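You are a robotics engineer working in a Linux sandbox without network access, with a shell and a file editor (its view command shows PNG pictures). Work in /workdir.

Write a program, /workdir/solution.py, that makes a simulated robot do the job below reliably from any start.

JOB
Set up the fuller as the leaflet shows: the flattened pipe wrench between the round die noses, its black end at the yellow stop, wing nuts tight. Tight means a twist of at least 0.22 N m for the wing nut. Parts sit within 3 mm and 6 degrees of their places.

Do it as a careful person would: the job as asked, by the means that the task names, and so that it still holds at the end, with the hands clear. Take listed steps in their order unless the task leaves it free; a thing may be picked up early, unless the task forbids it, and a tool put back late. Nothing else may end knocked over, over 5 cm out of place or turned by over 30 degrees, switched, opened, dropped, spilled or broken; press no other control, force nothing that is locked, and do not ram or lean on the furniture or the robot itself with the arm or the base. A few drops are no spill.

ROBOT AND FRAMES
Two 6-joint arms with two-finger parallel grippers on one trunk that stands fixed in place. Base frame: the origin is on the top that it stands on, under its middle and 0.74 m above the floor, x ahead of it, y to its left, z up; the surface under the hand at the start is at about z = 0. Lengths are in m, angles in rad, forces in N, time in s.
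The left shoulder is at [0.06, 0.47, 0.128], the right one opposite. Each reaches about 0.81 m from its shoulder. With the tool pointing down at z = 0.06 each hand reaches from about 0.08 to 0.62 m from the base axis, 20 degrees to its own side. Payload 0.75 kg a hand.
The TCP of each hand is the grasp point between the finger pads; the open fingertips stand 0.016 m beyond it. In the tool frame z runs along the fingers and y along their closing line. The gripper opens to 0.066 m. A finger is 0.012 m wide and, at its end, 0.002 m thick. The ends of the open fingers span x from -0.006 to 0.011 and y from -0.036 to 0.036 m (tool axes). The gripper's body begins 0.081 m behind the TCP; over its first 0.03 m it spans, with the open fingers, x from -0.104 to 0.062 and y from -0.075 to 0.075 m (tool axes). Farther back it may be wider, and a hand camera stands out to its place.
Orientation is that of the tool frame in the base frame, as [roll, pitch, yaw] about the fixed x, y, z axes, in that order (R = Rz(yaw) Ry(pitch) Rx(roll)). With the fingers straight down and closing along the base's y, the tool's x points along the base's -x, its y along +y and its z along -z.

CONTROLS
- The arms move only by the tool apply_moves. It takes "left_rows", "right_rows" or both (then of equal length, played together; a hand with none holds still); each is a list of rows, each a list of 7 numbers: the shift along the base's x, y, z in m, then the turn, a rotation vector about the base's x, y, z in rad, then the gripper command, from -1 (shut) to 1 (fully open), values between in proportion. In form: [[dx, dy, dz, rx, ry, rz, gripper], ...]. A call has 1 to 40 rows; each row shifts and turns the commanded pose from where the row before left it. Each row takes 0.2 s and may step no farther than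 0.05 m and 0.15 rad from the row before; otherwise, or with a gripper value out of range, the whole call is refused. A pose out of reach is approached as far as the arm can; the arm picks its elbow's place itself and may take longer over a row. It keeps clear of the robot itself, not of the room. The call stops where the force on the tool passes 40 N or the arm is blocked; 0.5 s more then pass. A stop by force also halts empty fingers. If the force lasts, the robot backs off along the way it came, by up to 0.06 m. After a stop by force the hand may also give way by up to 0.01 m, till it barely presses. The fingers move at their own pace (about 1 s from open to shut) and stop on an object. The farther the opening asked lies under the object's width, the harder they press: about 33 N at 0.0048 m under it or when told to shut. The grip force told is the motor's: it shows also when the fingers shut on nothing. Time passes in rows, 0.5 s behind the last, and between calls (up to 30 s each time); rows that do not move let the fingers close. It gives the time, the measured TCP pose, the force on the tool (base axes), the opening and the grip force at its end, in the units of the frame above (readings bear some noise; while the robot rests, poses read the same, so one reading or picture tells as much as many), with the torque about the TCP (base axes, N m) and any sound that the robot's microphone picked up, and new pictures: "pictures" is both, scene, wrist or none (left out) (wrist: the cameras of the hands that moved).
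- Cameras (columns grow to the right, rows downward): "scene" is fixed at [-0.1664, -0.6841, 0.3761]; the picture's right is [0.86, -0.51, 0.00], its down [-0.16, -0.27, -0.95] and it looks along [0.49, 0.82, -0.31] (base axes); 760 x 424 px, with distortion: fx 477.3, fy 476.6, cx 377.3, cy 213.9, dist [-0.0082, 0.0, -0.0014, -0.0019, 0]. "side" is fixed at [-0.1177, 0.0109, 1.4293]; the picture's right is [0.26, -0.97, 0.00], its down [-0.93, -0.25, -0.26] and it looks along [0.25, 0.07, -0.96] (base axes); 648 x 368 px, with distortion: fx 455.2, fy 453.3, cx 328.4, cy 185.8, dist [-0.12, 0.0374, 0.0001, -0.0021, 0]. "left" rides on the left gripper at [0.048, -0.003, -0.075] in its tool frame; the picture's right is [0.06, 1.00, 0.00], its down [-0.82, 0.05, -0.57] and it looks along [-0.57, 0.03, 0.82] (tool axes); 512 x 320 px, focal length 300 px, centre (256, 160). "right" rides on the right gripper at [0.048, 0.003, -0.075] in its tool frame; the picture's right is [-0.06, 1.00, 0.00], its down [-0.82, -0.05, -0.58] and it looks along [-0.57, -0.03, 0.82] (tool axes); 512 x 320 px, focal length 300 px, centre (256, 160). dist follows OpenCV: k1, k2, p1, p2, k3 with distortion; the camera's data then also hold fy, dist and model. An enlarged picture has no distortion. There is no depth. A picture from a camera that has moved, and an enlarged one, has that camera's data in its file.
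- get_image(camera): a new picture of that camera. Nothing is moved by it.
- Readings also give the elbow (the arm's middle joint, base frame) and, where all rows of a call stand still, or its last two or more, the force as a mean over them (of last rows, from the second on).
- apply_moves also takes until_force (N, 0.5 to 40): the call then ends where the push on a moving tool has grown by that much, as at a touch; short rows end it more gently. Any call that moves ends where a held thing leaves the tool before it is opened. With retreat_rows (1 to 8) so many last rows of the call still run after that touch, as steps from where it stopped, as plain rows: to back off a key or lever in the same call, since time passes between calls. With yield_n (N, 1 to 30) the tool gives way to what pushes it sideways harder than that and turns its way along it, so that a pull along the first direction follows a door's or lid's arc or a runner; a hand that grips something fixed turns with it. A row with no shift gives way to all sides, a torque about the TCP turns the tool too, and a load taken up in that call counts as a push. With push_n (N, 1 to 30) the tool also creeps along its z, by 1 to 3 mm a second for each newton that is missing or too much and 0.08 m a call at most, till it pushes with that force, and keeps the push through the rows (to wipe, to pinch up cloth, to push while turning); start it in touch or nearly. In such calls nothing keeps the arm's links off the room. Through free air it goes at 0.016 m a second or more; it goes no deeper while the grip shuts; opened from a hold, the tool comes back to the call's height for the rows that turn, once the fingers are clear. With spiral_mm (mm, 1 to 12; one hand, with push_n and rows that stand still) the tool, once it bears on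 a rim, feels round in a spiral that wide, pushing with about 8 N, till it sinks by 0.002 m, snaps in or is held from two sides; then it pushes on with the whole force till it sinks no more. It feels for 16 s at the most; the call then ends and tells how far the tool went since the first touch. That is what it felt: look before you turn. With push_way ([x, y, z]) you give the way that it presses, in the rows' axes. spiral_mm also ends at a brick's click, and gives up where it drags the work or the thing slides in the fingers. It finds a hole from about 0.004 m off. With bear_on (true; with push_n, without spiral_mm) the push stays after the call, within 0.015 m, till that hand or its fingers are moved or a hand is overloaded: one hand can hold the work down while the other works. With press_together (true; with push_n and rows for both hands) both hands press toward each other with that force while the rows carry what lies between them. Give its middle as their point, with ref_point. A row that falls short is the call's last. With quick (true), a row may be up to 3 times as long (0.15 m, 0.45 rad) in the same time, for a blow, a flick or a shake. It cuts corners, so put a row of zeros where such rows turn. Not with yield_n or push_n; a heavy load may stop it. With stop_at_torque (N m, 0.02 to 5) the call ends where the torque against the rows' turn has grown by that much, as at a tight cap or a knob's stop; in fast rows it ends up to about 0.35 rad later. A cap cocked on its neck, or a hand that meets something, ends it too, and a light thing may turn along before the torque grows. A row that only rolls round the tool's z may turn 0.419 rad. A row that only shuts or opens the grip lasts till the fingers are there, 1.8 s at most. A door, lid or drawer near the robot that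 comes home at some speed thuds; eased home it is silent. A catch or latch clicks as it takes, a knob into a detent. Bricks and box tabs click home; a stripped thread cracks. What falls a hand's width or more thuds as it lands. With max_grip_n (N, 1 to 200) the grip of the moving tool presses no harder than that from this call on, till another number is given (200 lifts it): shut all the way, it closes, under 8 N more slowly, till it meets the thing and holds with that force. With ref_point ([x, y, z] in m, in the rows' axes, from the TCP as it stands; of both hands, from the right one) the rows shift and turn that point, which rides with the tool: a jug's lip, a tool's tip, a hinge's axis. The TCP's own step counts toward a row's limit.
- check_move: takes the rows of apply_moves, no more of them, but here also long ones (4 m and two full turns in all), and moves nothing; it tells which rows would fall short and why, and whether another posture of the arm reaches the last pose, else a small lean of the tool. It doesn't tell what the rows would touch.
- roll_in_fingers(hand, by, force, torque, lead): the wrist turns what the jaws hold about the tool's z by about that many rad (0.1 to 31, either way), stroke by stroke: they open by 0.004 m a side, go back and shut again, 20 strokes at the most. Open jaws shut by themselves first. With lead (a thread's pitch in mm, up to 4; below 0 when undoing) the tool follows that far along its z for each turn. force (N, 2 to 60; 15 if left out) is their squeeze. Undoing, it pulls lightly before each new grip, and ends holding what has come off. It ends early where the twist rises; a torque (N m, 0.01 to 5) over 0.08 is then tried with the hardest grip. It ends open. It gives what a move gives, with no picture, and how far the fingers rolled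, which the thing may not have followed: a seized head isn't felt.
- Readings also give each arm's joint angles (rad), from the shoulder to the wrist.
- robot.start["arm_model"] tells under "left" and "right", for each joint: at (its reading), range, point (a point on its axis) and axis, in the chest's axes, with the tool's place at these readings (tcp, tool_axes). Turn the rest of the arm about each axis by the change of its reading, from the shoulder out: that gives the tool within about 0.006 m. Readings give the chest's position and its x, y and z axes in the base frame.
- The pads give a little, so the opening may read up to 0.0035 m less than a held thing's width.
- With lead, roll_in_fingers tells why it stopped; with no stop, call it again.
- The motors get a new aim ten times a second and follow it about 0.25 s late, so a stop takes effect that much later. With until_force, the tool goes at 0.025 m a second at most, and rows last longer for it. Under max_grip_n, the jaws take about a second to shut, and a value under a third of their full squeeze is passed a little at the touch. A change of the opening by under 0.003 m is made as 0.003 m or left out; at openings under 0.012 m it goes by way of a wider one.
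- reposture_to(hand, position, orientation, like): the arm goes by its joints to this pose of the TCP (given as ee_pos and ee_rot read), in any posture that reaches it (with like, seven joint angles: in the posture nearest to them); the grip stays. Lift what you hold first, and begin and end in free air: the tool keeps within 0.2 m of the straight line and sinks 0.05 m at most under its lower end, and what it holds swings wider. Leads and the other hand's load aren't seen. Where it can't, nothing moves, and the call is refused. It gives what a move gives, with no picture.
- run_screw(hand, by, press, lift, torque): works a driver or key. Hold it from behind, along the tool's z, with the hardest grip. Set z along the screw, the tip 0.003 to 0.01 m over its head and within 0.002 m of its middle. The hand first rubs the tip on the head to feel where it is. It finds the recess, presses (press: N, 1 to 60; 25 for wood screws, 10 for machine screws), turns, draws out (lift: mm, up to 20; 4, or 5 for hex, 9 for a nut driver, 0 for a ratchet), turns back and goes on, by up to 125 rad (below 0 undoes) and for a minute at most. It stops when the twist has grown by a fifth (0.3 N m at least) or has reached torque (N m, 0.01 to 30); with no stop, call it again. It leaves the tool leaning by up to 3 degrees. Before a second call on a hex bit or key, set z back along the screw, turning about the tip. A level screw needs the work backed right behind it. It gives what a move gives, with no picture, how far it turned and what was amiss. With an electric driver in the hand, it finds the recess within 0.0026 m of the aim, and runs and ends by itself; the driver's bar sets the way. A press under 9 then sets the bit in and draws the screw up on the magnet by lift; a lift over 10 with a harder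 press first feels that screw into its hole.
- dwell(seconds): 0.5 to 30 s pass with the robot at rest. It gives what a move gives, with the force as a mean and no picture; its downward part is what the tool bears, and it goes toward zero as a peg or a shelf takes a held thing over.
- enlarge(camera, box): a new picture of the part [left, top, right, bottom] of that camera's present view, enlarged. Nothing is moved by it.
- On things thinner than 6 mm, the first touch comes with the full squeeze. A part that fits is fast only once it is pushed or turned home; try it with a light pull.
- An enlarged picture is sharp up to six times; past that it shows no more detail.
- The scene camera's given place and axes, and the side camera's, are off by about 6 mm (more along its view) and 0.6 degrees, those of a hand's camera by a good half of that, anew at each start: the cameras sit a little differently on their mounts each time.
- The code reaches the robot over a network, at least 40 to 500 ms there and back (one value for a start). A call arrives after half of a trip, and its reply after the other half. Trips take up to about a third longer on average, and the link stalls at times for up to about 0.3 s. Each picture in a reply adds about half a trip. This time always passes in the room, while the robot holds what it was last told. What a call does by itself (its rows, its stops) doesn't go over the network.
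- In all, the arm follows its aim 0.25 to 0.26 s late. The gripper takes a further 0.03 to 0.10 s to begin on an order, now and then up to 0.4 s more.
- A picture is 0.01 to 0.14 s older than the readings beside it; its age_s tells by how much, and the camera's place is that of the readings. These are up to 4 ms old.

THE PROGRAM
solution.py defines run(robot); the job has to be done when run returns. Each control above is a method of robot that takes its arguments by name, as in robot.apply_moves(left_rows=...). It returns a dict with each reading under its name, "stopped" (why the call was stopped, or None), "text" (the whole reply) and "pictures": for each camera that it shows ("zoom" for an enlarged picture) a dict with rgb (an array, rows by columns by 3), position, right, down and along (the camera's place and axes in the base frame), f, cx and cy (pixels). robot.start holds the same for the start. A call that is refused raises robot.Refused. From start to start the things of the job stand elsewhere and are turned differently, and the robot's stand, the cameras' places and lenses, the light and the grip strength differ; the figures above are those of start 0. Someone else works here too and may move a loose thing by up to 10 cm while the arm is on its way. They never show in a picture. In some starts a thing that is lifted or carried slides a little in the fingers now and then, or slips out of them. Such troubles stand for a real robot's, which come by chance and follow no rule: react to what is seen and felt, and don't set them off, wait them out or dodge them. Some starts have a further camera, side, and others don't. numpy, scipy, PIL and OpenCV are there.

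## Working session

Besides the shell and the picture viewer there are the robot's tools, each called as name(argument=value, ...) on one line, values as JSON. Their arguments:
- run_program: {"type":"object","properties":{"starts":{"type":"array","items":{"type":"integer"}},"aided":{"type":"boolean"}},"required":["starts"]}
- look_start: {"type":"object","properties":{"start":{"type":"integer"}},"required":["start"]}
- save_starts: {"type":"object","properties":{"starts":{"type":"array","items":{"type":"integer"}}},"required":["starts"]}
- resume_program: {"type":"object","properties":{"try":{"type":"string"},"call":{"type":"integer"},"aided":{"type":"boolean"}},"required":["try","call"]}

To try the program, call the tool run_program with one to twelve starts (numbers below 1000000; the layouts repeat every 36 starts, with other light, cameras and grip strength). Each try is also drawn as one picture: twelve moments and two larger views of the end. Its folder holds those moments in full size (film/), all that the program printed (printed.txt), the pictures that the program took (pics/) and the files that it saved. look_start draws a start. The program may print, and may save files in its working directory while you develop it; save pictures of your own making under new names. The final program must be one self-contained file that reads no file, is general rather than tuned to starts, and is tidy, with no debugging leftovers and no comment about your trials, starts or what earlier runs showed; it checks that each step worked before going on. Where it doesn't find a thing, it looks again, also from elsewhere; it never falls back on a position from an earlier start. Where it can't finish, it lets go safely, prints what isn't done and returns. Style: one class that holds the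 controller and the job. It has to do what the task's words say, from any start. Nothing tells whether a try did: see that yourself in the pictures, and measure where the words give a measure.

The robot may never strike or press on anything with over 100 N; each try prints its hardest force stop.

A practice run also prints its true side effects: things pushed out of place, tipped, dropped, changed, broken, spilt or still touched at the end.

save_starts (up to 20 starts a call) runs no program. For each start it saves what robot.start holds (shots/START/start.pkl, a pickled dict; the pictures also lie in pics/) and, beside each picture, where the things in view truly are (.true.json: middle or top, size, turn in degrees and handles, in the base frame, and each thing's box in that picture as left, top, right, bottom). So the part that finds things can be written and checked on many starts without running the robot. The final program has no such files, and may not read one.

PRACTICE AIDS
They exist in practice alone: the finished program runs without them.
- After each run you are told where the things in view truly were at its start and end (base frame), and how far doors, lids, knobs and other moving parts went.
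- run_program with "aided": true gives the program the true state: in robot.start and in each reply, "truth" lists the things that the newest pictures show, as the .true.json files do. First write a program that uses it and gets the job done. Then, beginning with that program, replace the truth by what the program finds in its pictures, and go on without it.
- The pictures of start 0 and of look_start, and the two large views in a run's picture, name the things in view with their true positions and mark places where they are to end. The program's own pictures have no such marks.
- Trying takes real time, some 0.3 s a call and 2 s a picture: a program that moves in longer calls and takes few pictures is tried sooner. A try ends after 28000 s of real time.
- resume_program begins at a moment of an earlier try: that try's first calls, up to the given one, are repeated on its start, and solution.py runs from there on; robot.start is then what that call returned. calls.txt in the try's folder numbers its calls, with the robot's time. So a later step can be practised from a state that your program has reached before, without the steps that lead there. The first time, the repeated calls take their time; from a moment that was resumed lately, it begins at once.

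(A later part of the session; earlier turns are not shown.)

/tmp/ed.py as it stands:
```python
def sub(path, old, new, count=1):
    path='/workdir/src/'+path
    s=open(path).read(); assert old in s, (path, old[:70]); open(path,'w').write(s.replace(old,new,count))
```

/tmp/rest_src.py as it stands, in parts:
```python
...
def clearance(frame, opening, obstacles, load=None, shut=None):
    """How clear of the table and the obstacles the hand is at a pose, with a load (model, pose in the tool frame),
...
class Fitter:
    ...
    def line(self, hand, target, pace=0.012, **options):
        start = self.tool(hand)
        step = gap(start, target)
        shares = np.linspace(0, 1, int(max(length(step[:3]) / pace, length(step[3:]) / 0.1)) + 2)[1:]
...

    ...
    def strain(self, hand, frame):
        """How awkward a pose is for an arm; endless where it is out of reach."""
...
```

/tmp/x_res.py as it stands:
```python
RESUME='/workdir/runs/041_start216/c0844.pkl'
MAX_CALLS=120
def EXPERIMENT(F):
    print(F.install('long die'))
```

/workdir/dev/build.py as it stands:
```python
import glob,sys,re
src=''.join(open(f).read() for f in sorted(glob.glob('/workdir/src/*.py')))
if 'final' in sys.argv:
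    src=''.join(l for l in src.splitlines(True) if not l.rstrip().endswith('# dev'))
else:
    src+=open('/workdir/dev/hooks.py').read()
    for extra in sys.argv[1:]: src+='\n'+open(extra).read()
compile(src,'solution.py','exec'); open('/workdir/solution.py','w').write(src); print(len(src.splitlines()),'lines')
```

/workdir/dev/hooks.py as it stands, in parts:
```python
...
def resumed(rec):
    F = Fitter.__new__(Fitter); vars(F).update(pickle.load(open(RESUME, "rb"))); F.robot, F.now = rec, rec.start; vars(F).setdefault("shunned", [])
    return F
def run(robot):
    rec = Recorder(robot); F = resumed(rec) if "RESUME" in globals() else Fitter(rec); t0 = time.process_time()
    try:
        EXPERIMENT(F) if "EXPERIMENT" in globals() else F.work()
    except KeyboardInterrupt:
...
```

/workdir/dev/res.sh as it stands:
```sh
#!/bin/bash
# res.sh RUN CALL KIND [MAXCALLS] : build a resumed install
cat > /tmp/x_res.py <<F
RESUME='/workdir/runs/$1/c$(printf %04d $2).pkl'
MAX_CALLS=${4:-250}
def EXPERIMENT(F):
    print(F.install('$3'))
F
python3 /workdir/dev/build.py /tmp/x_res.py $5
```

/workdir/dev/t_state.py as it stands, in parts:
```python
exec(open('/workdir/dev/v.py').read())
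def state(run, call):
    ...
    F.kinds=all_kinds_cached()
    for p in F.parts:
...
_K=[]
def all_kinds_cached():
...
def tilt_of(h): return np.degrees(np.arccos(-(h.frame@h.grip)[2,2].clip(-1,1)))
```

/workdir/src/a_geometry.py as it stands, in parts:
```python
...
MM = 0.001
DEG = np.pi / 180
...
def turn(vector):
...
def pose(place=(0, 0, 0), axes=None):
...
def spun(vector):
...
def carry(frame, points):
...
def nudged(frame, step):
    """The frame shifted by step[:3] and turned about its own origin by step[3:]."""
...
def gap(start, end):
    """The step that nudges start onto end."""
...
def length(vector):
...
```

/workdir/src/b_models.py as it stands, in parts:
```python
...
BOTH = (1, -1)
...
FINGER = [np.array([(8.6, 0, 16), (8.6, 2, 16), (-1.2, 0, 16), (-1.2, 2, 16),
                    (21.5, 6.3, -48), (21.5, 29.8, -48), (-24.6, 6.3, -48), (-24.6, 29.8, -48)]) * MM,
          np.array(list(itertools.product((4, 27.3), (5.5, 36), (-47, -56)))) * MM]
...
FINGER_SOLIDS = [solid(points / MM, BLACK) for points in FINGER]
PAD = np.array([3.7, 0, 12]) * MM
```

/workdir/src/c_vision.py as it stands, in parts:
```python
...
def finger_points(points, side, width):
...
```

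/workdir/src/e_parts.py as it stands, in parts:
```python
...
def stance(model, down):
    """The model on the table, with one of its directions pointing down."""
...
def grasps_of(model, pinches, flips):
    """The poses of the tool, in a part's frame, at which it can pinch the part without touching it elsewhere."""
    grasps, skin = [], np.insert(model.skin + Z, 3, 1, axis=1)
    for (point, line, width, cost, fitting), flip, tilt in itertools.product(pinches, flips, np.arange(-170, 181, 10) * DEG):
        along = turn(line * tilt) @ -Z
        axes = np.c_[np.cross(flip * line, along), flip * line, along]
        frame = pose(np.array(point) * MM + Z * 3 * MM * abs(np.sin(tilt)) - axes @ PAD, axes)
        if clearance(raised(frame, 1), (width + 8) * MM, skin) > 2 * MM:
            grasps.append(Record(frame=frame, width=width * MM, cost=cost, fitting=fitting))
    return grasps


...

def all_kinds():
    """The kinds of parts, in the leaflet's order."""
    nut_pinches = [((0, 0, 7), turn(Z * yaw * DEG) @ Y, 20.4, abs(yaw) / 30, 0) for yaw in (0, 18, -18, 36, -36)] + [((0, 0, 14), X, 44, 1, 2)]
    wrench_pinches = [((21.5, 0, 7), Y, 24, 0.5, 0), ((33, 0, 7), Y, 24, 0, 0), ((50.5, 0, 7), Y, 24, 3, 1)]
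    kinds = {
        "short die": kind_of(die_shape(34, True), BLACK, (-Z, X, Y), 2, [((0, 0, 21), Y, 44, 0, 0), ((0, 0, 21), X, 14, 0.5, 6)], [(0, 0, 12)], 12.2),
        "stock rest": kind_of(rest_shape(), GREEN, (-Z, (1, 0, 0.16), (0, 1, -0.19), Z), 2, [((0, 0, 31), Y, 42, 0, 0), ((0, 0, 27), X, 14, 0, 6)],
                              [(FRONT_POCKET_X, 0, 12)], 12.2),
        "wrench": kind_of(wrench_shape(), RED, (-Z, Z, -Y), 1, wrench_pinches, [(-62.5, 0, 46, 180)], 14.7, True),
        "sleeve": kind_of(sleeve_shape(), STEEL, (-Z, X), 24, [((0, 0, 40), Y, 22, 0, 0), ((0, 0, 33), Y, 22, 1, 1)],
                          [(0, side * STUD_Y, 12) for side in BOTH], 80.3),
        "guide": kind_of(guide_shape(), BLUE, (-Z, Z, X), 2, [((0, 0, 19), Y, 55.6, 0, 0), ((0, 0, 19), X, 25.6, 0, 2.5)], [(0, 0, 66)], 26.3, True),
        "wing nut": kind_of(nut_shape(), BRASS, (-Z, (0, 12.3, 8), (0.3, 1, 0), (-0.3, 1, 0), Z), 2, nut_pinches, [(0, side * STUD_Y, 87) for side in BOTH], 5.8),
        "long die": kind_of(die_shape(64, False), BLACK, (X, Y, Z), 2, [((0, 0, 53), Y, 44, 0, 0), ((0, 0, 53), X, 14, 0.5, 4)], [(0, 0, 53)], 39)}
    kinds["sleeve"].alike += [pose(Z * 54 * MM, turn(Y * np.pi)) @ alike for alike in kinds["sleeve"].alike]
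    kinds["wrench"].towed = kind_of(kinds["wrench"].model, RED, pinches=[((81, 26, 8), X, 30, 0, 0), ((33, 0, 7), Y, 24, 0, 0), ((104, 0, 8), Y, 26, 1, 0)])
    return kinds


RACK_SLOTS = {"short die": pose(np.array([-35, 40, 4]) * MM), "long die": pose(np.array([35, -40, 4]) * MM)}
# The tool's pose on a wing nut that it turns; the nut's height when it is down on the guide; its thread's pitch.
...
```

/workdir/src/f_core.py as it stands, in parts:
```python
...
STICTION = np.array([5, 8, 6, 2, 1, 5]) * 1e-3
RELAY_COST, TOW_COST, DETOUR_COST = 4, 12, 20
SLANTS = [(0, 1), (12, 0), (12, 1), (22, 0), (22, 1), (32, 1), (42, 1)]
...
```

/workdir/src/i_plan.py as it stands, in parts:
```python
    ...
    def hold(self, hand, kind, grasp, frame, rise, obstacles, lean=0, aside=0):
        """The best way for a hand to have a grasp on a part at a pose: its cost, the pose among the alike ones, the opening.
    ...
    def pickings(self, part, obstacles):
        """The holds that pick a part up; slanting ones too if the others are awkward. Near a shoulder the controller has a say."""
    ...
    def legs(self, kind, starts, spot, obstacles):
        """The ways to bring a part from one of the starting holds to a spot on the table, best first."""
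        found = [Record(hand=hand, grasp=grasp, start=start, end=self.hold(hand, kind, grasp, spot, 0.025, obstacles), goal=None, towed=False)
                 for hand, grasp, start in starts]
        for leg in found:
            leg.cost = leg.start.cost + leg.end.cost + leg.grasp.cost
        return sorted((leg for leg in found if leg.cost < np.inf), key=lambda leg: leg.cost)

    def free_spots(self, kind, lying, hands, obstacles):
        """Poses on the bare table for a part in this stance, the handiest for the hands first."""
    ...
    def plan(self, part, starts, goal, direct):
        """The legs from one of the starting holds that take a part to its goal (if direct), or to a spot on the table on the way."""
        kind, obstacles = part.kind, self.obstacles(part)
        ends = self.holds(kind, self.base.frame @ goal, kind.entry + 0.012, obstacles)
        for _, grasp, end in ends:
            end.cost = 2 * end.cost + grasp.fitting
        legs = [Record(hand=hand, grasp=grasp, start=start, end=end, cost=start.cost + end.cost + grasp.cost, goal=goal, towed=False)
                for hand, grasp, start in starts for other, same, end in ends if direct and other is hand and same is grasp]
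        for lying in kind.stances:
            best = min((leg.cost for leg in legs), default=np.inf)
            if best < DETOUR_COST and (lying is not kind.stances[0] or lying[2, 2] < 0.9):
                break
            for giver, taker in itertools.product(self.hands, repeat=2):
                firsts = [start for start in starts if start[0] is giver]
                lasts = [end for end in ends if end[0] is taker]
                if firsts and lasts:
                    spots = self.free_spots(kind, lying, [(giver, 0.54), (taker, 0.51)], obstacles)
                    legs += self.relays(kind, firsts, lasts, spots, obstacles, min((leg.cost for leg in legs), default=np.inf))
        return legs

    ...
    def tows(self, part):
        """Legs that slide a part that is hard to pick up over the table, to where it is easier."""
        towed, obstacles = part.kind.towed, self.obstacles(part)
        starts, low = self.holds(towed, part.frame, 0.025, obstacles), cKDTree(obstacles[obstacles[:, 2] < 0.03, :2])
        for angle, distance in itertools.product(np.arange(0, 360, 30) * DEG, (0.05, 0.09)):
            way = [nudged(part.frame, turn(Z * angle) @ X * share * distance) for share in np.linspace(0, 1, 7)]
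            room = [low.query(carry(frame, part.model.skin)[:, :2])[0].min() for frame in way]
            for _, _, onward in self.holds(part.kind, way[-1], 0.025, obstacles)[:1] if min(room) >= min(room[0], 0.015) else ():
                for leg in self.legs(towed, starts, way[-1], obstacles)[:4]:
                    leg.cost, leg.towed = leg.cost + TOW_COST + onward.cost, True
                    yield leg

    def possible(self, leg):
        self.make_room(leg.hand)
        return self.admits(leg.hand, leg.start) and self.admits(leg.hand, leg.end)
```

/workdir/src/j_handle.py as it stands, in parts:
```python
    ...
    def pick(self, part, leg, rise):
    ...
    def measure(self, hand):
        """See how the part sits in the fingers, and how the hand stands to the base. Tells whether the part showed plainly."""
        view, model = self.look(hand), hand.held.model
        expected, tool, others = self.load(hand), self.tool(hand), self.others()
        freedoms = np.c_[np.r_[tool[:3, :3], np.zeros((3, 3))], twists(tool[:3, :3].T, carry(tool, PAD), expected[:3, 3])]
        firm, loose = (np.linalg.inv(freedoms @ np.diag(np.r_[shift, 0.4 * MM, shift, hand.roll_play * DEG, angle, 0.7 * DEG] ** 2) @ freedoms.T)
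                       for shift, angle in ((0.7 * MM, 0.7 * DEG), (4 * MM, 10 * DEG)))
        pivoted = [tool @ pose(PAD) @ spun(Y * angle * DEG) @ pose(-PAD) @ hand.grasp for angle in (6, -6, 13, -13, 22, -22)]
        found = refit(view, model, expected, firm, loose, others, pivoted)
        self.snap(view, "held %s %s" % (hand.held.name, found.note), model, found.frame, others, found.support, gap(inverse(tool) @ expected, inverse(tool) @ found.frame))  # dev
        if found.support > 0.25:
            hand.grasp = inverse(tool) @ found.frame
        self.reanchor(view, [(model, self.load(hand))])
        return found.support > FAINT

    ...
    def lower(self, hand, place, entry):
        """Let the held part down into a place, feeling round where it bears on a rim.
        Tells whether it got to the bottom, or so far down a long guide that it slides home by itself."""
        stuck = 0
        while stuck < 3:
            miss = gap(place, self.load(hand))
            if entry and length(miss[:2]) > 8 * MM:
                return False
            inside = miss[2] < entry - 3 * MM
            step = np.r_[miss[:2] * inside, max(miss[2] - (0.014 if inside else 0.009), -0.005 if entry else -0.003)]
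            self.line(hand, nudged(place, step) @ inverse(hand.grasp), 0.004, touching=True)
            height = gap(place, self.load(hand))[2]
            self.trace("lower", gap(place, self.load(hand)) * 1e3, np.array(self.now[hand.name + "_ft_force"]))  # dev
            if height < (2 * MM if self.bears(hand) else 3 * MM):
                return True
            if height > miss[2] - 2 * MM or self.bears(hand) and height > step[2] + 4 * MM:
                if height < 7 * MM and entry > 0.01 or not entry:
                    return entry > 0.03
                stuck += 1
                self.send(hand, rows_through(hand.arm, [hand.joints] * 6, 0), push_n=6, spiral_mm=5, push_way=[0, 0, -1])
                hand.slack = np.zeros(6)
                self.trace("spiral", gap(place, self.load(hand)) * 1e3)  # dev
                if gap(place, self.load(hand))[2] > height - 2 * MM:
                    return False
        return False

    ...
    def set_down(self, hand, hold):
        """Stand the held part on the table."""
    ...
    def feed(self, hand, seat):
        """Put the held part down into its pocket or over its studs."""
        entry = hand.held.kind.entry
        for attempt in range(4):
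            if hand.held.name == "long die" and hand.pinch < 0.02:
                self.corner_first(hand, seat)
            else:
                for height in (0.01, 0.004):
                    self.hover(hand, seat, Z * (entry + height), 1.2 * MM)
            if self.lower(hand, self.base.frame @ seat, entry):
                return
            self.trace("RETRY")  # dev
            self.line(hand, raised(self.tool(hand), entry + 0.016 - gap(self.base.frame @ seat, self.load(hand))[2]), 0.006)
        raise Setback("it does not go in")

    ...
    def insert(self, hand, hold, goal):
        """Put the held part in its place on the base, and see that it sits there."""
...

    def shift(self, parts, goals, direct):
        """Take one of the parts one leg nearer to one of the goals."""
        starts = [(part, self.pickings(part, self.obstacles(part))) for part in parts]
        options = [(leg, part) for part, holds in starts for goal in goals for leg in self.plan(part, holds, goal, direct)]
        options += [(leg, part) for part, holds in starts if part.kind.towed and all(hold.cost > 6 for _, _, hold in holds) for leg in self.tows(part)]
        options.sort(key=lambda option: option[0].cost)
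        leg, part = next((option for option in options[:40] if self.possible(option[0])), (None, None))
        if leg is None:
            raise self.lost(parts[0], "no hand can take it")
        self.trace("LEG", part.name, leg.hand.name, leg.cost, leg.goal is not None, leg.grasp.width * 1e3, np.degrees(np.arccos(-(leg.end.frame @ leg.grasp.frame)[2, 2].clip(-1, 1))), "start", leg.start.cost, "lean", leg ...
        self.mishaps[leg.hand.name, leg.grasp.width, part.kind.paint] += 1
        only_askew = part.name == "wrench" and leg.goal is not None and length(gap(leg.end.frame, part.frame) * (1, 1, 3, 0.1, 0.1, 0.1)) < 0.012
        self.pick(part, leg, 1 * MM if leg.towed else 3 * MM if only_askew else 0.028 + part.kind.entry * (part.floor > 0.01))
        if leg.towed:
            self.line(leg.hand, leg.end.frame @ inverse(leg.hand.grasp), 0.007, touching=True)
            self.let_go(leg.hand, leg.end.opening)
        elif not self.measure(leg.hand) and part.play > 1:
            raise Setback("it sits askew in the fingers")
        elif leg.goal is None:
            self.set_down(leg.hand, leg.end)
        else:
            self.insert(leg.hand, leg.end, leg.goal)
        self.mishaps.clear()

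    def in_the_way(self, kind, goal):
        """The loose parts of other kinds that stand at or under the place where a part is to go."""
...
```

```bash
cd /workdir; python3 - <<'E'
exec(open('/tmp/ed.py').read())
sub('e_parts.py', """        along = turn(line * tilt) @ -Z
        axes = np.c_[np.cross(flip * line, along), flip * line, along]
        frame = pose(np.array(point) * MM + Z * 3 * MM * abs(np.sin(tilt)) - axes @ PAD, axes)
""", """        along = turn(line * tilt) @ (Y if line[2] else -Z)
        axes = np.c_[np.cross(flip * line, along), flip * line, along]
        frame = pose(np.array(point) * MM + Z * 3 * MM * abs(np.sin(tilt)) * (1 - line[2]) - axes @ PAD, axes)
""")
sub('e_parts.py', """def all_kinds():""", '''def widened(kind, pinches, cants=()):
    """The kind with further pinches, given without costs, and with canted stances from which it falls upright when it is let go."""
    grasps = grasps_of(kind.model, [(*pinch, 1, np.inf) for pinch in pinches], BOTH)
    return Record(**{**vars(kind), "grasps": kind.grasps + grasps, "stances": kind.stances + [stance(kind.model, down) for down in cants]})


def all_kinds():''')
sub('e_parts.py', """    wrench_pinches = [((21.5, 0, 7), Y, 24, 0.5, 0), ((33, 0, 7), Y, 24, 0, 0), ((50.5, 0, 7), Y, 24, 3, 1)]
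""", """    wrench_pinches = [((x, 0, 7), Y, 24, cost, fitting) for x, cost, fitting in ((16, 3, 0), (21.5, 0.5, 0), (33, 0, 0), (50.5, 3, 1), (54, 5, 1))]
""")
sub('e_parts.py', """    return kinds
""", """    for grasp in kinds["long die"].grasps:
        seen_end_on = grasp.width < 0.02 and abs(carry(grasp.frame, CAMERA)[1]) < 0.034
        grasp.fitting += 6 * seen_end_on
    spares = {
        "short die": ([((0, 0, 9), Y, 44), ((0, 12, 14), X, 14), ((0, 0, 17), Z, 34), ((0, 12, 17), Z, 34)],),
        "stock rest": ([((0, 0, 7), X, 24), ((0, 0, 7), Y, 32)],),
        "wrench": ([((25, 0, 7), Z, 14), ((40, 0, 7), Z, 14), ((81, 26, 8), X, 30)], [(0, 1, -1), (0, -1, -1), (0, 0.75, -1), (0, -0.75, -1)]),
        "sleeve": ([((0, 0, 47), Y, 22), ((0, 0, 27), Z, 54)],),
        "guide": ([((0, 0, 6), X, 34), ((10, 0, 13), Z, 26)], [(1, 0, -1)]),
        "wing nut": ([],),
        "long die": ([((0, 0, z), Y, 44) for z in (12, 32)] + [((0, y, z), X, 14) for y, z in ((0, 32), (12, 18), (12, 46))],)}
    for name, kind in kinds.items():
        kind.spare = widened(kind, *spares[name])
    return kinds
""")
sub('d_arm.py', """PAD = np.array([3.7, 0, 12]) * MM
""", """PAD, CAMERA = np.array([3.7, 0, 12]) * MM, np.array([48, 0, -75]) * MM
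""")
sub('i_plan.py', """goal=None, towed=False)
                 for hand, grasp, start in starts]""", """goal=None, manner="carry")
                 for hand, grasp, start in starts]""")
sub('i_plan.py', "goal=goal, towed=False)", 'goal=goal, manner="carry")')
sub('i_plan.py', "leg.cost, leg.towed = leg.cost + TOW_COST + onward.cost, True", 'leg.cost, leg.manner = leg.cost + TOW_COST + onward.cost, "tow"')
sub('i_plan.py', """    def possible(self, leg):""", '''    def rescues(self, part, stuck):
        """Legs that take a part by any pinch that fits and leave it on a free spot, as upright as may be.
        Unless it is stuck where it is, it has to end more upright than it was."""
        spare, obstacles, best = part.kind.spare, self.obstacles(part), np.inf
        starts = self.holds(spare, part.frame, 0.025, obstacles)[:4000 // len(spare.alike) // 20]
        for lying, hand in itertools.product(sorted(spare.stances, key=lambda lying: -lying[2, 2]), self.hands):
            firsts, extra = [start for start in starts if start[0] is hand], RESCUE_COST + 6 * (1 - lying[2, 2])
            if firsts and extra + firsts[0][2].cost < best and (stuck or lying[2, 2] > part.frame[2, 2] + 0.5):
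                for spot in itertools.islice(self.free_spots(spare, lying, [(hand, 0.48)], obstacles), 24):
                    for leg in self.legs(spare, firsts, spot, obstacles)[:1]:
                        leg.cost, leg.manner = leg.cost + extra, "rescue"
                        best = min(best, leg.cost)
                        yield leg

    def possible(self, leg):''')
sub('f_core.py', "RELAY_COST, TOW_COST, DETOUR_COST = 4, 12, 20", "RELAY_COST, TOW_COST, RESCUE_COST, DETOUR_COST = 4, 12, 14, 20")
sub('j_handle.py', '''    def shift(self, parts, goals, direct):
        """Take one of the parts one leg nearer to one of the goals."""
        starts = [(part, self.pickings(part, self.obstacles(part))) for part in parts]
        options = [(leg, part) for part, holds in starts for goal in goals for leg in self.plan(part, holds, goal, direct)]
        options += [(leg, part) for part, holds in starts if part.kind.towed and all(hold.cost > 6 for _, _, hold in holds) for leg in self.tows(part)]
        options.sort(key=lambda option: option[0].cost)
        leg, part = next((option for option in options[:40] if self.possible(option[0])), (None, None))
''', '''    def options(self, part, goals, direct):
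        """All the legs that would bring a part on. Under the guide the wrench can only be set right where it lies."""
        holds = self.pickings(part, self.obstacles(part))
        legs, stuck = [leg for goal in goals for leg in self.plan(part, holds, goal, direct)], all(hold.cost > 6 for _, _, hold in holds)
        if part.name == "wrench" and any(other.name == "guide" and other.goal is not None for other in self.parts):
            return [leg for leg in legs if leg.goal is not None and only_askew(part, leg)]
        if stuck and part.kind.towed:
            legs += self.tows(part)
        if all(leg.cost > RELAY_COST + DETOUR_COST for leg in legs):
            legs += self.rescues(part, stuck)
        return legs

    def shift(self, parts, goals, direct):
        """Take one of the parts one leg nearer to one of the goals."""
        options = sorted(((leg, part) for part in parts for leg in self.options(part, goals, direct)), key=lambda option: option[0].cost)
        leg, part = next((option for option in options[:40] if self.possible(option[0])), (None, None))
''')
sub('j_handle.py', '"TOW" * leg.towed)', 'leg.manner)')
sub('j_handle.py', """        only_askew = part.name == "wrench" and leg.goal is not None and length(gap(leg.end.frame, part.frame) * (1, 1, 3, 0.1, 0.1, 0.1)) < 0.012
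        self.pick(part, leg, 1 * MM if leg.towed else 3 * MM if only_askew else 0.028 + part.kind.entry * (part.floor > 0.01))
        if leg.towed:
""", """        self.pick(part, leg, 1 * MM if leg.manner == "tow" else 3 * MM if only_askew(part, leg) else 0.028 + part.kind.entry * (part.floor > 0.01))
        if leg.manner == "tow":
""")
sub('j_handle.py', """            self.set_down(leg.hand, leg.end)
        else:
            self.insert(leg.hand, leg.end, leg.goal)
""", """            self.set_down(leg.hand, leg.end)
        else:
            self.insert(leg.hand, leg.end, leg.goal)
        if leg.manner == "rescue":
            part.last, part.frame = part.frame, None
""")
sub('e_parts.py', """RACK_SLOTS = {""", '''def only_askew(part, leg):
    """Whether a leg does no more than set the wrench right in its rest."""
    return part.name == "wrench" and leg.goal is not None and length(gap(leg.end.frame, part.frame) * (1, 1, 3, 0.1, 0.1, 0.1)) < 0.012


RACK_SLOTS = {''')
sub('j_handle.py', "for angle in (6, -6, 13, -13, 22, -22)]", "for angle in (6, -6, 13, -13, 22, -22, 35, -35)]")
sub('j_handle.py', """                if height < 7 * MM and entry > 0.01 or not entry:
                    return entry > 0.03
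""", """                if height < 7 * MM and entry > 0.01 or not entry or swings(hand):
                    return height < 7 * MM and entry > 0.03
""")
sub('j_handle.py', """            if hand.held.name == "long die" and hand.pinch < 0.02:
""", """            if swings(hand):
""")
sub('e_parts.py', """RACK_SLOTS = {""", '''def swings(hand):
    """Whether a hand holds the long die by its faces, so that it swings in the fingers when it is pushed."""
    return hand.held.name == "long die" and hand.pinch < 0.02


RACK_SLOTS = {''')
E
cat > /tmp/t1.py <<'E'
exec(open('/workdir/dev/t_state.py').read())
t0=time.time(); all_kinds_cached(); print('kinds',time.time()-t0, {n:(len(k.grasps),len(k.spare.grasps)) for n,k in _K[0].items()})
def show(F,name):
    p=[p for p in F.parts if p.name==name and p.goal is None][0]; t0=time.time()
    L=sorted(F.options(p,p.kind.goals,True),key=lambda l:l.cost)
    print(name,'%.0fs'%(time.time()-t0),len(L),[(l.hand.name[0],round(float(l.cost),1),l.goal is not None,l.manner,round(l.grasp.width*1e3),round(tilt_of(l.start)),round(tilt_of(l.end)),l.end.frame[2,:3].round(1).tolist()) for l in L[:3]])
F=state('046_start360',1148); show(F,'wrench')
p=[p for p in F.parts if p.name=='wrench'][0]
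for dx,yaw in((-5,0),(-4,3),(-3,-3),(0,3),(-8,0)):
    p.frame=F.base.frame@nudged(p.kind.goals[0],[dx*MM,0,0,0,0,yaw*DEG]); show(F,'wrench')
show(state('046_start383',67),'short die')
show(state('046_start380',310),'wrench')
for r,c in(('046_start360',647),):
    show(state(r,c),'long die')
E
python3 /tmp/t1.py
```

```text
Traceback (most recent call last):
  File "<stdin>", line 35, in <module>
  File "<string>", line 3, in sub
AssertionError: ('/workdir/src/d_arm.py', 'PAD = np.array([3.7, 0, 12]) * MM\n')
Traceback (most recent call last):
  File "/tmp/t1.py", line 2, in <module>
    t0=time.time(); all_kinds_cached(); print('kinds',time.time()-t0, {n:(len(k.grasps),len(k.spare.grasps)) for n,k in _K[0].items()})
                    ~~~~~~~~~~~~~~~~^^
  File "<string>", line 12, in all_kinds_cached
  File "/tmp/rest_src.py", line 163, in all_kinds
    seen_end_on = grasp.width < 0.02 and abs(carry(grasp.frame, CAMERA)[1]) < 0.034
                                                                ^^^^^^
NameError: name 'CAMERA' is not defined
```

```bash
cd /workdir; grep -n "^PAD" src/*.py; cat /tmp/ed.py; python3 - <<'E'
exec(open('/tmp/ed.py').read())
import glob
f=[x for x in glob.glob('/workdir/src/*.py') if '\nPAD = ' in open(x).read()][0].split('/')[-1]
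sub(f, """PAD = np.array([3.7, 0, 12]) * MM
""", """PAD, CAMERA = np.array([3.7, 0, 12]) * MM, np.array([48, 0, -75]) * MM
""")
sub('i_plan.py', """goal=None, towed=False)
                 for hand, grasp, start in starts]""", """goal=None, manner="carry")
                 for hand, grasp, start in starts]""")
sub('i_plan.py', "goal=goal, towed=False)", 'goal=goal, manner="carry")')
sub('i_plan.py', "leg.cost, leg.towed = leg.cost + TOW_COST + onward.cost, True", 'leg.cost, leg.manner = leg.cost + TOW_COST + onward.cost, "tow"')
sub('i_plan.py', """    def possible(self, leg):""", '''    def rescues(self, part, stuck):
        """Legs that take a part by any pinch that fits and leave it on a free spot, as upright as may be.
        Unless it is stuck where it is, it has to end more upright than it was."""
        spare, obstacles, best = part.kind.spare, self.obstacles(part), np.inf
        starts = self.holds(spare, part.frame, 0.025, obstacles)[:200 // len(spare.alike) + 10]
        for lying, hand in itertools.product(sorted(spare.stances, key=lambda lying: -lying[2, 2]), self.hands):
            firsts, extra = [start for start in starts if start[0] is hand], RESCUE_COST + 6 * (1 - lying[2, 2])
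            if firsts and extra + firsts[0][2].cost < best and (stuck or lying[2, 2] > part.frame[2, 2] + 0.5):
                for spot in itertools.islice(self.free_spots(spare, lying, [(hand, 0.48)], obstacles), 24):
                    for leg in self.legs(spare, firsts, spot, obstacles)[:1]:
                        leg.cost, leg.manner = leg.cost + extra, "rescue"
                        best = min(best, leg.cost)
                        yield leg

    def possible(self, leg):''')
sub('f_core.py', "RELAY_COST, TOW_COST, DETOUR_COST = 4, 12, 20", "RELAY_COST, TOW_COST, RESCUE_COST, DETOUR_COST = 4, 12, 14, 20")
sub('j_handle.py', '''    def shift(self, parts, goals, direct):
        """Take one of the parts one leg nearer to one of the goals."""
        starts = [(part, self.pickings(part, self.obstacles(part))) for part in parts]
        options = [(leg, part) for part, holds in starts for goal in goals for leg in self.plan(part, holds, goal, direct)]
        options += [(leg, part) for part, holds in starts if part.kind.towed and all(hold.cost > 6 for _, _, hold in holds) for leg in self.tows(part)]
        options.sort(key=lambda option: option[0].cost)
        leg, part = next((option for option in options[:40] if self.possible(option[0])), (None, None))
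''', '''    def options(self, part, goals, direct):
        """All the legs that would bring a part on. Under the guide the wrench can only be set right where it lies."""
        holds = self.pickings(part, self.obstacles(part))
        legs, stuck = [leg for goal in goals for leg in self.plan(part, holds, goal, direct)], all(hold.cost > 6 for _, _, hold in holds)
        if part.name == "wrench" and any(other.name == "guide" and other.goal is not None for other in self.parts):
            return [leg for leg in legs if only_askew(part, leg)]
        if stuck and part.kind.towed:
            legs += self.tows(part)
        if all(leg.cost > RELAY_COST + DETOUR_COST for leg in legs):
            legs += self.rescues(part, stuck)
        return legs

    def shift(self, parts, goals, direct):
        """Take one of the parts one leg nearer to one of the goals."""
        options = sorted(((leg, part) for part in parts for leg in self.options(part, goals, direct)), key=lambda option: option[0].cost)
        leg, part = next((option for option in options[:40] if self.possible(option[0])), (None, None))
''')
sub('j_handle.py', '"TOW" * leg.towed)', 'leg.manner)')
sub('j_handle.py', """        only_askew = part.name == "wrench" and leg.goal is not None and length(gap(leg.end.frame, part.frame) * (1, 1, 3, 0.1, 0.1, 0.1)) < 0.012
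        self.pick(part, leg, 1 * MM if leg.towed else 3 * MM if only_askew else 0.028 + part.kind.entry * (part.floor > 0.01))
        if leg.towed:
""", """        self.pick(part, leg, 1 * MM if leg.manner == "tow" else 3 * MM if only_askew(part, leg) else 0.028 + part.kind.entry * (part.floor > 0.01))
        if leg.manner == "tow":
""")
sub('j_handle.py', """            self.set_down(leg.hand, leg.end)
        else:
            self.insert(leg.hand, leg.end, leg.goal)
""", """            self.set_down(leg.hand, leg.end)
        else:
            self.insert(leg.hand, leg.end, leg.goal)
        if leg.manner == "rescue":
            part.last, part.frame = part.frame, None
""")
sub('e_parts.py', """RACK_SLOTS = {""", '''def only_askew(part, leg):
    """Whether a leg does no more than set the wrench right in its rest."""
    return part.name == "wrench" and leg.goal is not None and length(gap(leg.end.frame, part.frame) * (1, 1, 3, 0.1, 0.1, 0.1)) < 0.012


RACK_SLOTS = {''')
sub('j_handle.py', "for angle in (6, -6, 13, -13, 22, -22)]", "for angle in (6, -6, 13, -13, 22, -22, 35, -35)]")
sub('j_handle.py', """                if height < 7 * MM and entry > 0.01 or not entry:
                    return entry > 0.03
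""", """                if height < 7 * MM and entry > 0.01 or not entry or swings(hand):
                    return height < 7 * MM and entry > 0.03
""")
sub('j_handle.py', """            if hand.held.name == "long die" and hand.pinch < 0.02:
""", """            if swings(hand):
""")
sub('e_parts.py', """RACK_SLOTS = {""", '''def swings(hand):
    """Whether a hand holds the long die by its faces, so that it swings in the fingers when it is pushed."""
    return hand.held.name == "long die" and hand.pinch < 0.02


RACK_SLOTS = {''')
E
python3 /tmp/t1.py
```

```text
src/b_models.py:101:PAD = np.array([3.7, 0, 12]) * MM
def sub(path, old, new, count=1):
    path='/workdir/src/'+path
    s=open(path).read(); assert old in s, (path, old[:70]); open(path,'w').write(s.replace(old,new,count))
kinds 1.4544775485992432 {'short die': (72, 360), 'stock rest': (56, 176), 'wrench': (170, 287), 'sleeve': (72, 216), 'guide': (30, 116), 'wing nut': (175, 175), 'long die': (72, 432)}
wrench 2s 13 [('l', 3.1, True, 'carry', 24, 1, 0, [0.0, 0.0, 1.0]), ('l', 3.2, True, 'carry', 24, 10, 10, [0.0, 0.0, 1.0]), ('l', 3.3, True, 'carry', 24, 10, 10, [0.0, 0.0, 1.0])]
wrench 2s 10 [('l', 3.2, True, 'carry', 24, 10, 10, [0.0, 0.0, 1.0]), ('l', 3.5, True, 'carry', 24, 0, 0, [0.0, 0.0, 1.0]), ('l', 4.1, True, 'carry', 24, 20, 20, [0.0, 0.0, 1.0])]
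wrench 2s 10 [('l', 3.3, True, 'carry', 24, 10, 10, [0.0, 0.0, 1.0]), ('l', 3.5, True, 'carry', 24, 0, 0, [0.0, 0.0, 1.0]), ('l', 4.2, True, 'carry', 24, 20, 20, [0.0, 0.0, 1.0])]
wrench 2s 11 [('l', 3.1, True, 'carry', 24, 0, 0, [0.0, 0.0, 1.0]), ('l', 3.2, True, 'carry', 24, 10, 10, [0.0, 0.0, 1.0]), ('l', 3.8, True, 'carry', 24, 10, 10, [0.0, 0.0, 1.0])]
wrench 2s 17 [('l', 1.9, True, 'carry', 24, 10, 10, [0.0, 0.0, 1.0]), ('l', 3.1, True, 'carry', 24, 0, 0, [0.0, 0.0, 1.0]), ('l', 3.2, True, 'carry', 24, 10, 10, [0.0, 0.0, 1.0])]
wrench 4s 4 [('l', 7.0, True, 'carry', 24, 0, 0, [0.0, 0.0, 1.0]), ('l', 7.2, True, 'carry', 24, 10, 10, [0.0, 0.0, 1.0]), ('l', 9.1, True, 'carry', 24, 10, 10, [0.0, 0.0, 1.0])]Traceback (most recent call last):
  File "/tmp/t1.py", line 11, in <module>
    show(state('046_start383',67),'short die')
    ~~~~^^^^^^^^^^^^^^^^^^^^^^^^^^^^^^^^^^^^^^
  File "/tmp/t1.py", line 5, in show
    L=sorted(F.options(p,p.kind.goals,True),key=lambda l:l.cost)
             ~~~~~~~~~^^^^^^^^^^^^^^^^^^^^^
  File "/tmp/rest_src.py", line 1093, in options
    holds = self.pickings(part, self.obstacles(part))
  File "/tmp/rest_src.py", line 717, in pickings
    holds = self.holds(part.kind, part.frame @ spun(Z * spin * DEG), 0.025, obstacles, lean, aside)
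                                  ~~~~~~~~~~~^~~~~~~~~~~~~~~~~~~~~~
ValueError: matmul: Input operand 0 does not have enough dimensions (has 0, gufunc core with signature (n?,k),(k,m?)->(n?,m?) requires 1)
```

```bash
cd /workdir; cat > /tmp/t1.py <<'E'
exec(open('/workdir/dev/t_state.py').read())
def show(F,name):
    p=[p for p in F.parts if p.name==name and p.goal is None][0]; t0=time.time()
    if p.frame is None: p.frame=p.last
    L=sorted(F.options(p,p.kind.goals,True),key=lambda l:l.cost)
    print(name,'%.0fs'%(time.time()-t0),len(L),[(l.hand.name[0],round(float(l.cost),1),l.goal is not None,l.manner,round(l.grasp.width*1e3),round(tilt_of(l.start)),round(tilt_of(l.end)),l.end.frame[2,:3].round(1).tolist()) for l in L[:3]],flush=True)
    return L
if __name__=='__main__':
    show(state('046_start383',67),'short die')
    F=state('046_start380',310); show(F,'wrench')
    p=[p for p in F.parts if p.name=='wrench'][0]
    for down in (Z,-Y,Y):
        for yaw in (0,90):
            p.frame=pose((0.25,0.35,0))@spun(Z*yaw*DEG)@stance(p.model,down); print(down,yaw,end=' '); show(F,'wrench')
    p.frame=None;p.goal=p.kind.goals[0]
    p=[p for p in F.parts if p.name=='guide'][0]
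    for down in (Z,X):
        for yaw in (0,90):
            p.frame=pose((0.25,0.35,0))@spun(Z*yaw*DEG)@stance(p.model,down); print(down,yaw,end=' '); show(F,'guide')
    for r,c in(('046_start360',647),):
        show(state(r,c),'long die')
E
python3 /tmp/t1.py; for s in 368 370 374 375 377; do grep "LEG long" runs/046_start$s/trace.txt; done
```

```text
short die 8s 34 [('r', 26.1, False, 'rescue', 34, 29, 30, [1.0, 0.0, 0.0]), ('r', 26.1, False, 'rescue', 34, 29, 30, [1.0, 0.0, 0.0]), ('r', 26.1, False, 'rescue', 34, 29, 30, [1.0, 0.0, 0.0])]
wrench 13s 62 [('r', 18.0, False, 'rescue', 14, 3, 45, [0.0, -0.7, 0.7]), ('l', 18.0, False, 'rescue', 14, 7, 46, [0.0, -0.7, 0.7]), ('r', 18.0, False, 'rescue', 14, 7, 54, [0.0, -0.6, 0.8])]
[0. 0. 1.] 0 wrench 13s 39 [('l', 26.0, False, 'carry', 24, 0, 0, [-0.0, 0.0, -1.0]), ('l', 26.0, False, 'carry', 24, 0, 0, [-0.0, 0.0, -1.0]), ('l', 26.0, False, 'carry', 24, 0, 0, [-0.0, 0.0, -1.0])]
[0. 0. 1.] 90 wrench 14s 50 [('l', 26.1, False, 'carry', 24, 0, 0, [-0.0, 0.0, -1.0]), ('l', 26.1, False, 'carry', 24, 0, 0, [-0.0, 0.0, -1.0]), ('l', 26.1, False, 'carry', 24, 0, 0, [-0.0, 0.0, -1.0])]
[-0. -1. -0.] 0 wrench 9s 69 [('l', 17.2, False, 'rescue', 30, 40, 13, [0.0, 0.6, 0.8]), ('l', 17.2, False, 'rescue', 30, 40, 13, [0.0, 0.6, 0.8]), ('l', 17.2, False, 'rescue', 30, 40, 13, [0.0, 0.6, 0.8])]
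[-0. -1. -0.] 90 wrench 8s 61 [('l', 17.2, False, 'rescue', 30, 40, 13, [0.0, 0.6, 0.8]), ('l', 17.2, False, 'rescue', 30, 40, 13, [0.0, 0.6, 0.8]), ('l', 17.2, False, 'rescue', 30, 40, 13, [0.0, 0.6, 0.8])]
[0. 1. 0.] 0 wrench 7s 48 [('l', 18.0, False, 'rescue', 14, 10, 46, [0.0, -0.7, 0.7]), ('l', 18.0, False, 'rescue', 14, 10, 46, [0.0, -0.7, 0.7]), ('l', 18.0, False, 'rescue', 14, 10, 46, [0.0, -0.7, 0.7])]
[0. 1. 0.] 90 wrench 7s 48 [('l', 17.9, False, 'rescue', 14, 0, 45, [0.0, -0.7, 0.7]), ('l', 18.0, False, 'rescue', 14, 0, 45, [0.0, -0.7, 0.7]), ('l', 18.0, False, 'rescue', 14, 0, 45, [0.0, -0.7, 0.7])]
[0. 0. 1.] 0 guide 3s 24 [('l', 27.0, False, 'rescue', 34, 0, 0, [-0.0, 0.0, -1.0]), ('l', 27.0, False, 'rescue', 34, 0, 0, [-0.0, 0.0, -1.0]), ('l', 27.0, False, 'rescue', 34, 0, 0, [-0.0, 0.0, -1.0])]
[0. 0. 1.] 90 guide 3s 24 [('l', 27.0, False, 'rescue', 34, 0, 0, [-0.0, 0.0, -1.0]), ('l', 27.0, False, 'rescue', 34, 0, 0, [-0.0, 0.0, -1.0]), ('l', 27.0, False, 'rescue', 34, 0, 0, [-0.0, 0.0, -1.0])]
[1. 0. 0.] 0 guide 7s 148 [('l', 9.5, True, 'carry', 56, 50, 40, [0.0, 0.0, 1.0]), ('l', 11.9, False, 'carry', 56, 40, 50, [0.0, 0.0, 1.0]), ('l', 11.9, False, 'carry', 56, 40, 50, [0.0, 0.0, 1.0])]
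[1. 0. 0.] 90 guide 6s 137 [('l', 9.1, True, 'carry', 56, 50, 40, [0.0, 0.0, 1.0]), ('l', 12.2, False, 'carry', 56, 50, 40, [0.0, 0.0, 1.0]), ('l', 12.2, False, 'carry', 56, 50, 40, [0.0, 0.0, 1.0])]
long die 0s 7 [('r', 8.9, True, 'carry', 14, 50, 50, [0.0, 0.0, 1.0]), ('r', 10.7, True, 'carry', 14, 60, 60, [0.0, 0.0, 1.0]), ('r', 13.4, True, 'carry', 14, 40, 40, [0.0, 0.0, 1.0])]
707 1106s LEG long die right 3.99 True 44.00 40.00 start 0.90 lean 0 
719 962s LEG long die right 5.56 True 14.00 20.00 start 0.34 lean 0 
523 906s LEG long die right 6.16 True 14.00 20.00 start 0.23 lean 0 
588 884s LEG long die right 5.12 True 44.00 40.00 start 0.95 lean 0 
616 1130s LEG long die right 7.40 True 14.00 40.00 start 0.89 lean 0 
```

```bash
cd /workdir; python3 - <<'E'
exec(open('/tmp/ed.py').read())
sub('e_parts.py', "[(1, 0, -1)]),", "[(1, 0, -1), (1, 0, 0.8)]),")
E
cat > /tmp/t2.py <<'E'
__name__='x'
exec(open('/tmp/t1.py').read())
F=state('046_start380',310)
for name in ('wrench','guide'):
    p=[p for p in F.parts if p.name==name][0]
    for yaw in (0,90):
        p.frame=pose((0.25,0.35,0))@spun(Z*yaw*DEG)@stance(p.model,Z)
        L=sorted(F.rescues(p,name=='guide'),key=lambda l:l.cost)
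        print(name,[(l.hand.name[0],round(float(l.cost),1),round(float(l.start.cost),1),round(float(l.end.cost),1),round(l.grasp.width*1e3),round(tilt_of(l.start)),round(tilt_of(l.end)),l.end.frame[2,:3].round(1).tolist()) for l in L[:2]])
    p.frame=None
E
python3 /tmp/t2.py
```

```text
wrench []
wrench [('l', 34.8, 2.6, 11.1, 30, 30, 60, [0.0, 1.0, 0.0]), ('l', 34.8, 2.6, 11.1, 30, 30, 60, [0.0, 1.0, 0.0])]
guide [('l', 27.0, 0.0, 0.0, 34, 0, 0, [-0.0, 0.0, -1.0]), ('l', 27.0, 0.0, 0.0, 34, 0, 0, [-0.0, 0.0, -1.0])]
guide [('l', 27.0, 0.0, 0.0, 34, 0, 0, [-0.0, 0.0, -1.0]), ('l', 27.0, 0.0, 0.0, 34, 0, 0, [-0.0, 0.0, -1.0])]
```

```bash
cd /workdir; python3 - <<'E'
exec(open('/tmp/ed.py').read())
sub('e_parts.py', "((81, 26, 8), X, 30)], [(0, 1, -1), (0, -1, -1), (0, 0.75, -1), (0, -0.75, -1)]),", "((81, 28, 8), X, 30), ((81, 28, 3), X, 30)],\n                   [(0, side * slope, -1) for side in BOTH for slope in (0.75, 1)] + [(0, -1, 0.3)]),")
sub('e_parts.py', "[((0, 0, 6), X, 34), ((10, 0, 13), Z, 26)], [(1, 0, -1), (1, 0, 0.8)]),", "[((0, 0, 4), X, 34), ((10, 0, 13), Z, 26)], [(1, 0, -1), (1, 0, 0.9)]),")
E
python3 /tmp/t2.py; cat > /tmp/t3.py <<'E'
__name__='x'
exec(open('/tmp/t1.py').read())
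F=state('046_start380',310)
p=[p for p in F.parts if p.name=='guide'][0]; sp=p.kind.spare; p.frame=pose((0.25,0.35,0))@stance(p.model,Z); ob=F.obstacles(p)
S=F.holds(sp,p.frame,.025,ob); h,g,s=S[0]; print(len(S),h.name,g.width,s.cost)
ly=sp.stances[-1]
for spot in itertools.islice(F.free_spots(sp,ly,[(h,.48)],ob),12):
    tool=spot@g.frame; tips=np.vstack([finger_points(FINGER[0], side, g.width + 0.01) for side in BOTH])
    print(spot[:3,3].round(2), round(F.hold(h,sp,g,spot,.025,ob).cost,1), round(carry(tool,tips)[:,2].min()*1e3,1), round(F.strain(h,tool),1), round(clearance(tool,g.width+.01,ob)*1e3,1))
E
python3 /tmp/t3.py
```

```text
wrench []
wrench [('l', 24.7, 0.4, 1.6, 30, 20, 53, [0.0, 1.0, -0.3]), ('l', 24.7, 0.4, 1.6, 30, 20, 53, [0.0, 1.0, -0.3])]
guide [('l', 26.8, 0.0, 1.8, 34, 0, 48, [0.7, 0.0, -0.7]), ('l', 26.8, 0.0, 1.8, 34, 0, 48, [0.7, 0.0, -0.7])]
guide [('l', 26.8, 0.0, 1.8, 34, 0, 48, [0.7, 0.0, -0.7]), ('l', 26.8, 0.0, 1.8, 34, 0, 48, [0.7, 0.0, -0.7])]
20 left 0.034 0.017592957047585504
[0.33 0.33 0.03] 2.1 3.7 0.3 11.1
[0.36 0.35 0.03] 2.1 3.7 0.3 11.1
[0.36 0.4  0.03] inf 3.7 inf 11.1
[0.38 0.33 0.03] 1.8 3.7 0.0 11.1
[0.38 0.38 0.03] 2.0 3.7 0.2 11.1
[0.41 0.3  0.03] 1.8 3.7 0.0 11.1
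[0.41 0.35 0.03] 1.8 3.7 0.0 11.1
[0.41 0.4  0.03] 1.9 3.7 0.1 11.1
[0.43 0.33 0.03] 1.8 3.7 0.0 11.1
[0.43 0.38 0.03] 1.8 3.7 0.0 11.1
[0.46 0.28 0.03] 1.9 3.7 0.0 11.1
[0.46 0.35 0.03] 1.8 3.7 0.0 11.1
```

```bash
cd /workdir; python3 - <<'E'
exec(open('/tmp/ed.py').read())
sub('f_core.py', "4, 12, 14, 20", "4, 12, 10, 20")
sub('i_plan.py', "RESCUE_COST + 6 * (1 - lying[2, 2])", "RESCUE_COST + 8 * (1 - lying[2, 2])")
E
cat > /tmp/t3.py <<'E'
__name__='x'
exec(open('/tmp/t1.py').read())
F=state('046_start380',310)
p=[p for p in F.parts if p.name=='wrench'][0]; sp=p.kind.spare; ob=F.obstacles(p)
for place in ((0.25,0.35,0),(0.2,0.25,0)):
  for yaw in (0,60,120,180,240,300):
    p.frame=pose(place)@spun(Z*yaw*DEG)@stance(p.model,Z)
    S=F.holds(sp,p.frame,.025,ob); print(place,yaw,[(h.name[0],round(float(s.cost),1),round(tilt_of(s))) for h,g,s in S if abs(g.width-.03)<1e-4][:5], min([round(l.cost,1) for l in F.rescues(p,False)],default=None))
print([ (q.name,q.frame[:2,3].round(2)) for q in F.parts if q.frame is not None and q.name=='guide'])
E
python3 /tmp/t3.py
```

```text
(0.25, 0.35, 0) 0 [('l', 7.4, 20), ('l', 8.8, 30), ('l', 9.5, 20), ('l', 9.7, 10), ('l', 10.4, 10)] None
(0.25, 0.35, 0) 60 [('l', 0.0, 0), ('l', 0.0, 0), ('l', 0.1, 10), ('l', 0.1, 10), ('l', 0.2, 0)] 23.6
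(0.25, 0.35, 0) 120 [('l', 0.0, 0), ('l', 0.0, 0), ('l', 0.1, 0), ('l', 0.1, 0), ('l', 0.1, 10)] 23.3
(0.25, 0.35, 0) 180 [('l', 0.0, 0), ('l', 0.0, 0), ('l', 0.1, 10), ('l', 0.1, 10), ('l', 0.1, 0)] 23.3
(0.25, 0.35, 0) 240 [('l', 0.0, 0), ('l', 0.0, 0), ('l', 0.1, 10), ('l', 0.1, 10), ('l', 0.2, 20)] 26.5
(0.25, 0.35, 0) 300 [('l', 0.3, 20), ('l', 0.5, 10), ('l', 0.5, 30), ('l', 0.8, 20), ('l', 0.9, 40)] 23.7
(0.2, 0.25, 0) 0 [('l', 0.0, 0), ('l', 0.0, 0), ('l', 0.3, 10), ('l', 0.8, 10), ('l', 0.9, 0)] 36.7
(0.2, 0.25, 0) 60 [('l', 0.1, 10), ('l', 0.2, 10), ('l', 0.2, 0), ('l', 0.2, 0), ('l', 0.2, 20)] None
(0.2, 0.25, 0) 120 [('l', 0.0, 0), ('l', 0.0, 0), ('l', 0.1, 0), ('l', 0.1, 0), ('l', 0.1, 10)] 23.4
(0.2, 0.25, 0) 180 [('l', 0.0, 0), ('l', 0.0, 0), ('l', 0.1, 10), ('l', 0.1, 10), ('l', 0.1, 0)] 23.5
(0.2, 0.25, 0) 240 [('l', 0.0, 0), ('l', 0.0, 0), ('l', 0.1, 10), ('l', 0.1, 10), ('l', 0.2, 20)] 24.7
(0.2, 0.25, 0) 300 [('l', 0.6, 20), ('l', 0.6, 10), ('l', 0.7, 30), ('l', 0.8, 0), ('l', 0.8, 10)] 23.8
[('guide', array([0.46, 0.23]))]
```

```bash
cd /workdir; python3 - <<'E'
s=open('dev/hooks.py').read()
s=s.replace('''vars(F).setdefault("shunned", [])
''','''vars(F).setdefault("shunned", [])
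    F.kinds = all_kinds()
    for p in F.parts:
        p.kind = F.kinds[p.name]; p.model = p.kind.model
        if p.goal is not None: p.goal = min(p.kind.goals, key=lambda g: abs(g - p.goal).sum())
''')
open('dev/hooks.py','w').write(s)
E
dev/res.sh 046_start383 55 "short die" 260
```

```text
1972 lines
```

resume_program(try="046_start383", call=55)

```text
start 383: the program ran to its end; ended at 390 s after 137 calls; force stops 0; side effects: none; picture: runs/047_start383/film.png
truly, at the start (base frame, m): short round-nosed die middle [0.25, -0.2, 0.021], turned -90.0 degrees; stock rest middle [0.353, 0.35, 0.023], turned -144.0 degrees; flattened pipe wrench middle [0.328, 0.455, 0.008], turned 89.0 degrees; die guide middle [0.05, 0.155, 0.013], turned 84.0 degrees; long round-nosed die middle [0.32, -0.28, 0.036], turned -90.0 degrees; spacer sleeve middle [0.389, -0.034, 0.027], turned 153.0 degrees; spacer sleeve middle [0.149, -0.106, 0.027], turned -123.0 degrees; wing nut middle [0.082, -0.072, 0.012], turned -106.0 degrees; wing nut middle [0.07, -0.164, 0.012], turned -118.0 degrees; long flat die middle [0.32, -0.2, 0.036], turned -90.0 degrees; short flat die middle [0.25, -0.28, 0.021], turned -90.0 degrees; leaflet middle [0.569, 0.092, 0.133], turned -82.0 degrees; chain middle [0.61, -0.445, 0.025], turned -90.0 degrees
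truly, at the end (base frame, m): short round-nosed die middle [0.28, 0.08, 0.029], turned -90.0 degrees; stock rest middle [0.353, 0.35, 0.023], turned -144.0 degrees; flattened pipe wrench middle [0.328, 0.455, 0.008], turned 89.0 degrees; die guide middle [0.05, 0.155, 0.013], turned 84.0 degrees; long round-nosed die middle [0.32, -0.28, 0.036], turned -90.0 degrees; spacer sleeve middle [0.389, -0.034, 0.027], turned 153.0 degrees; spacer sleeve middle [0.149, -0.106, 0.027], turned -123.0 degrees; wing nut middle [0.082, -0.072, 0.012], turned -106.0 degrees; wing nut middle [0.07, -0.164, 0.012], turned -118.0 degrees; long flat die middle [0.32, -0.2, 0.036], turned -90.0 degrees; short flat die middle [0.25, -0.28, 0.021], turned -90.0 degrees; leaflet middle [0.569, 0.092, 0.133], turned -82.0 degrees; chain middle [0.61, -0.445, 0.025], turned -90.0 degrees
None
```

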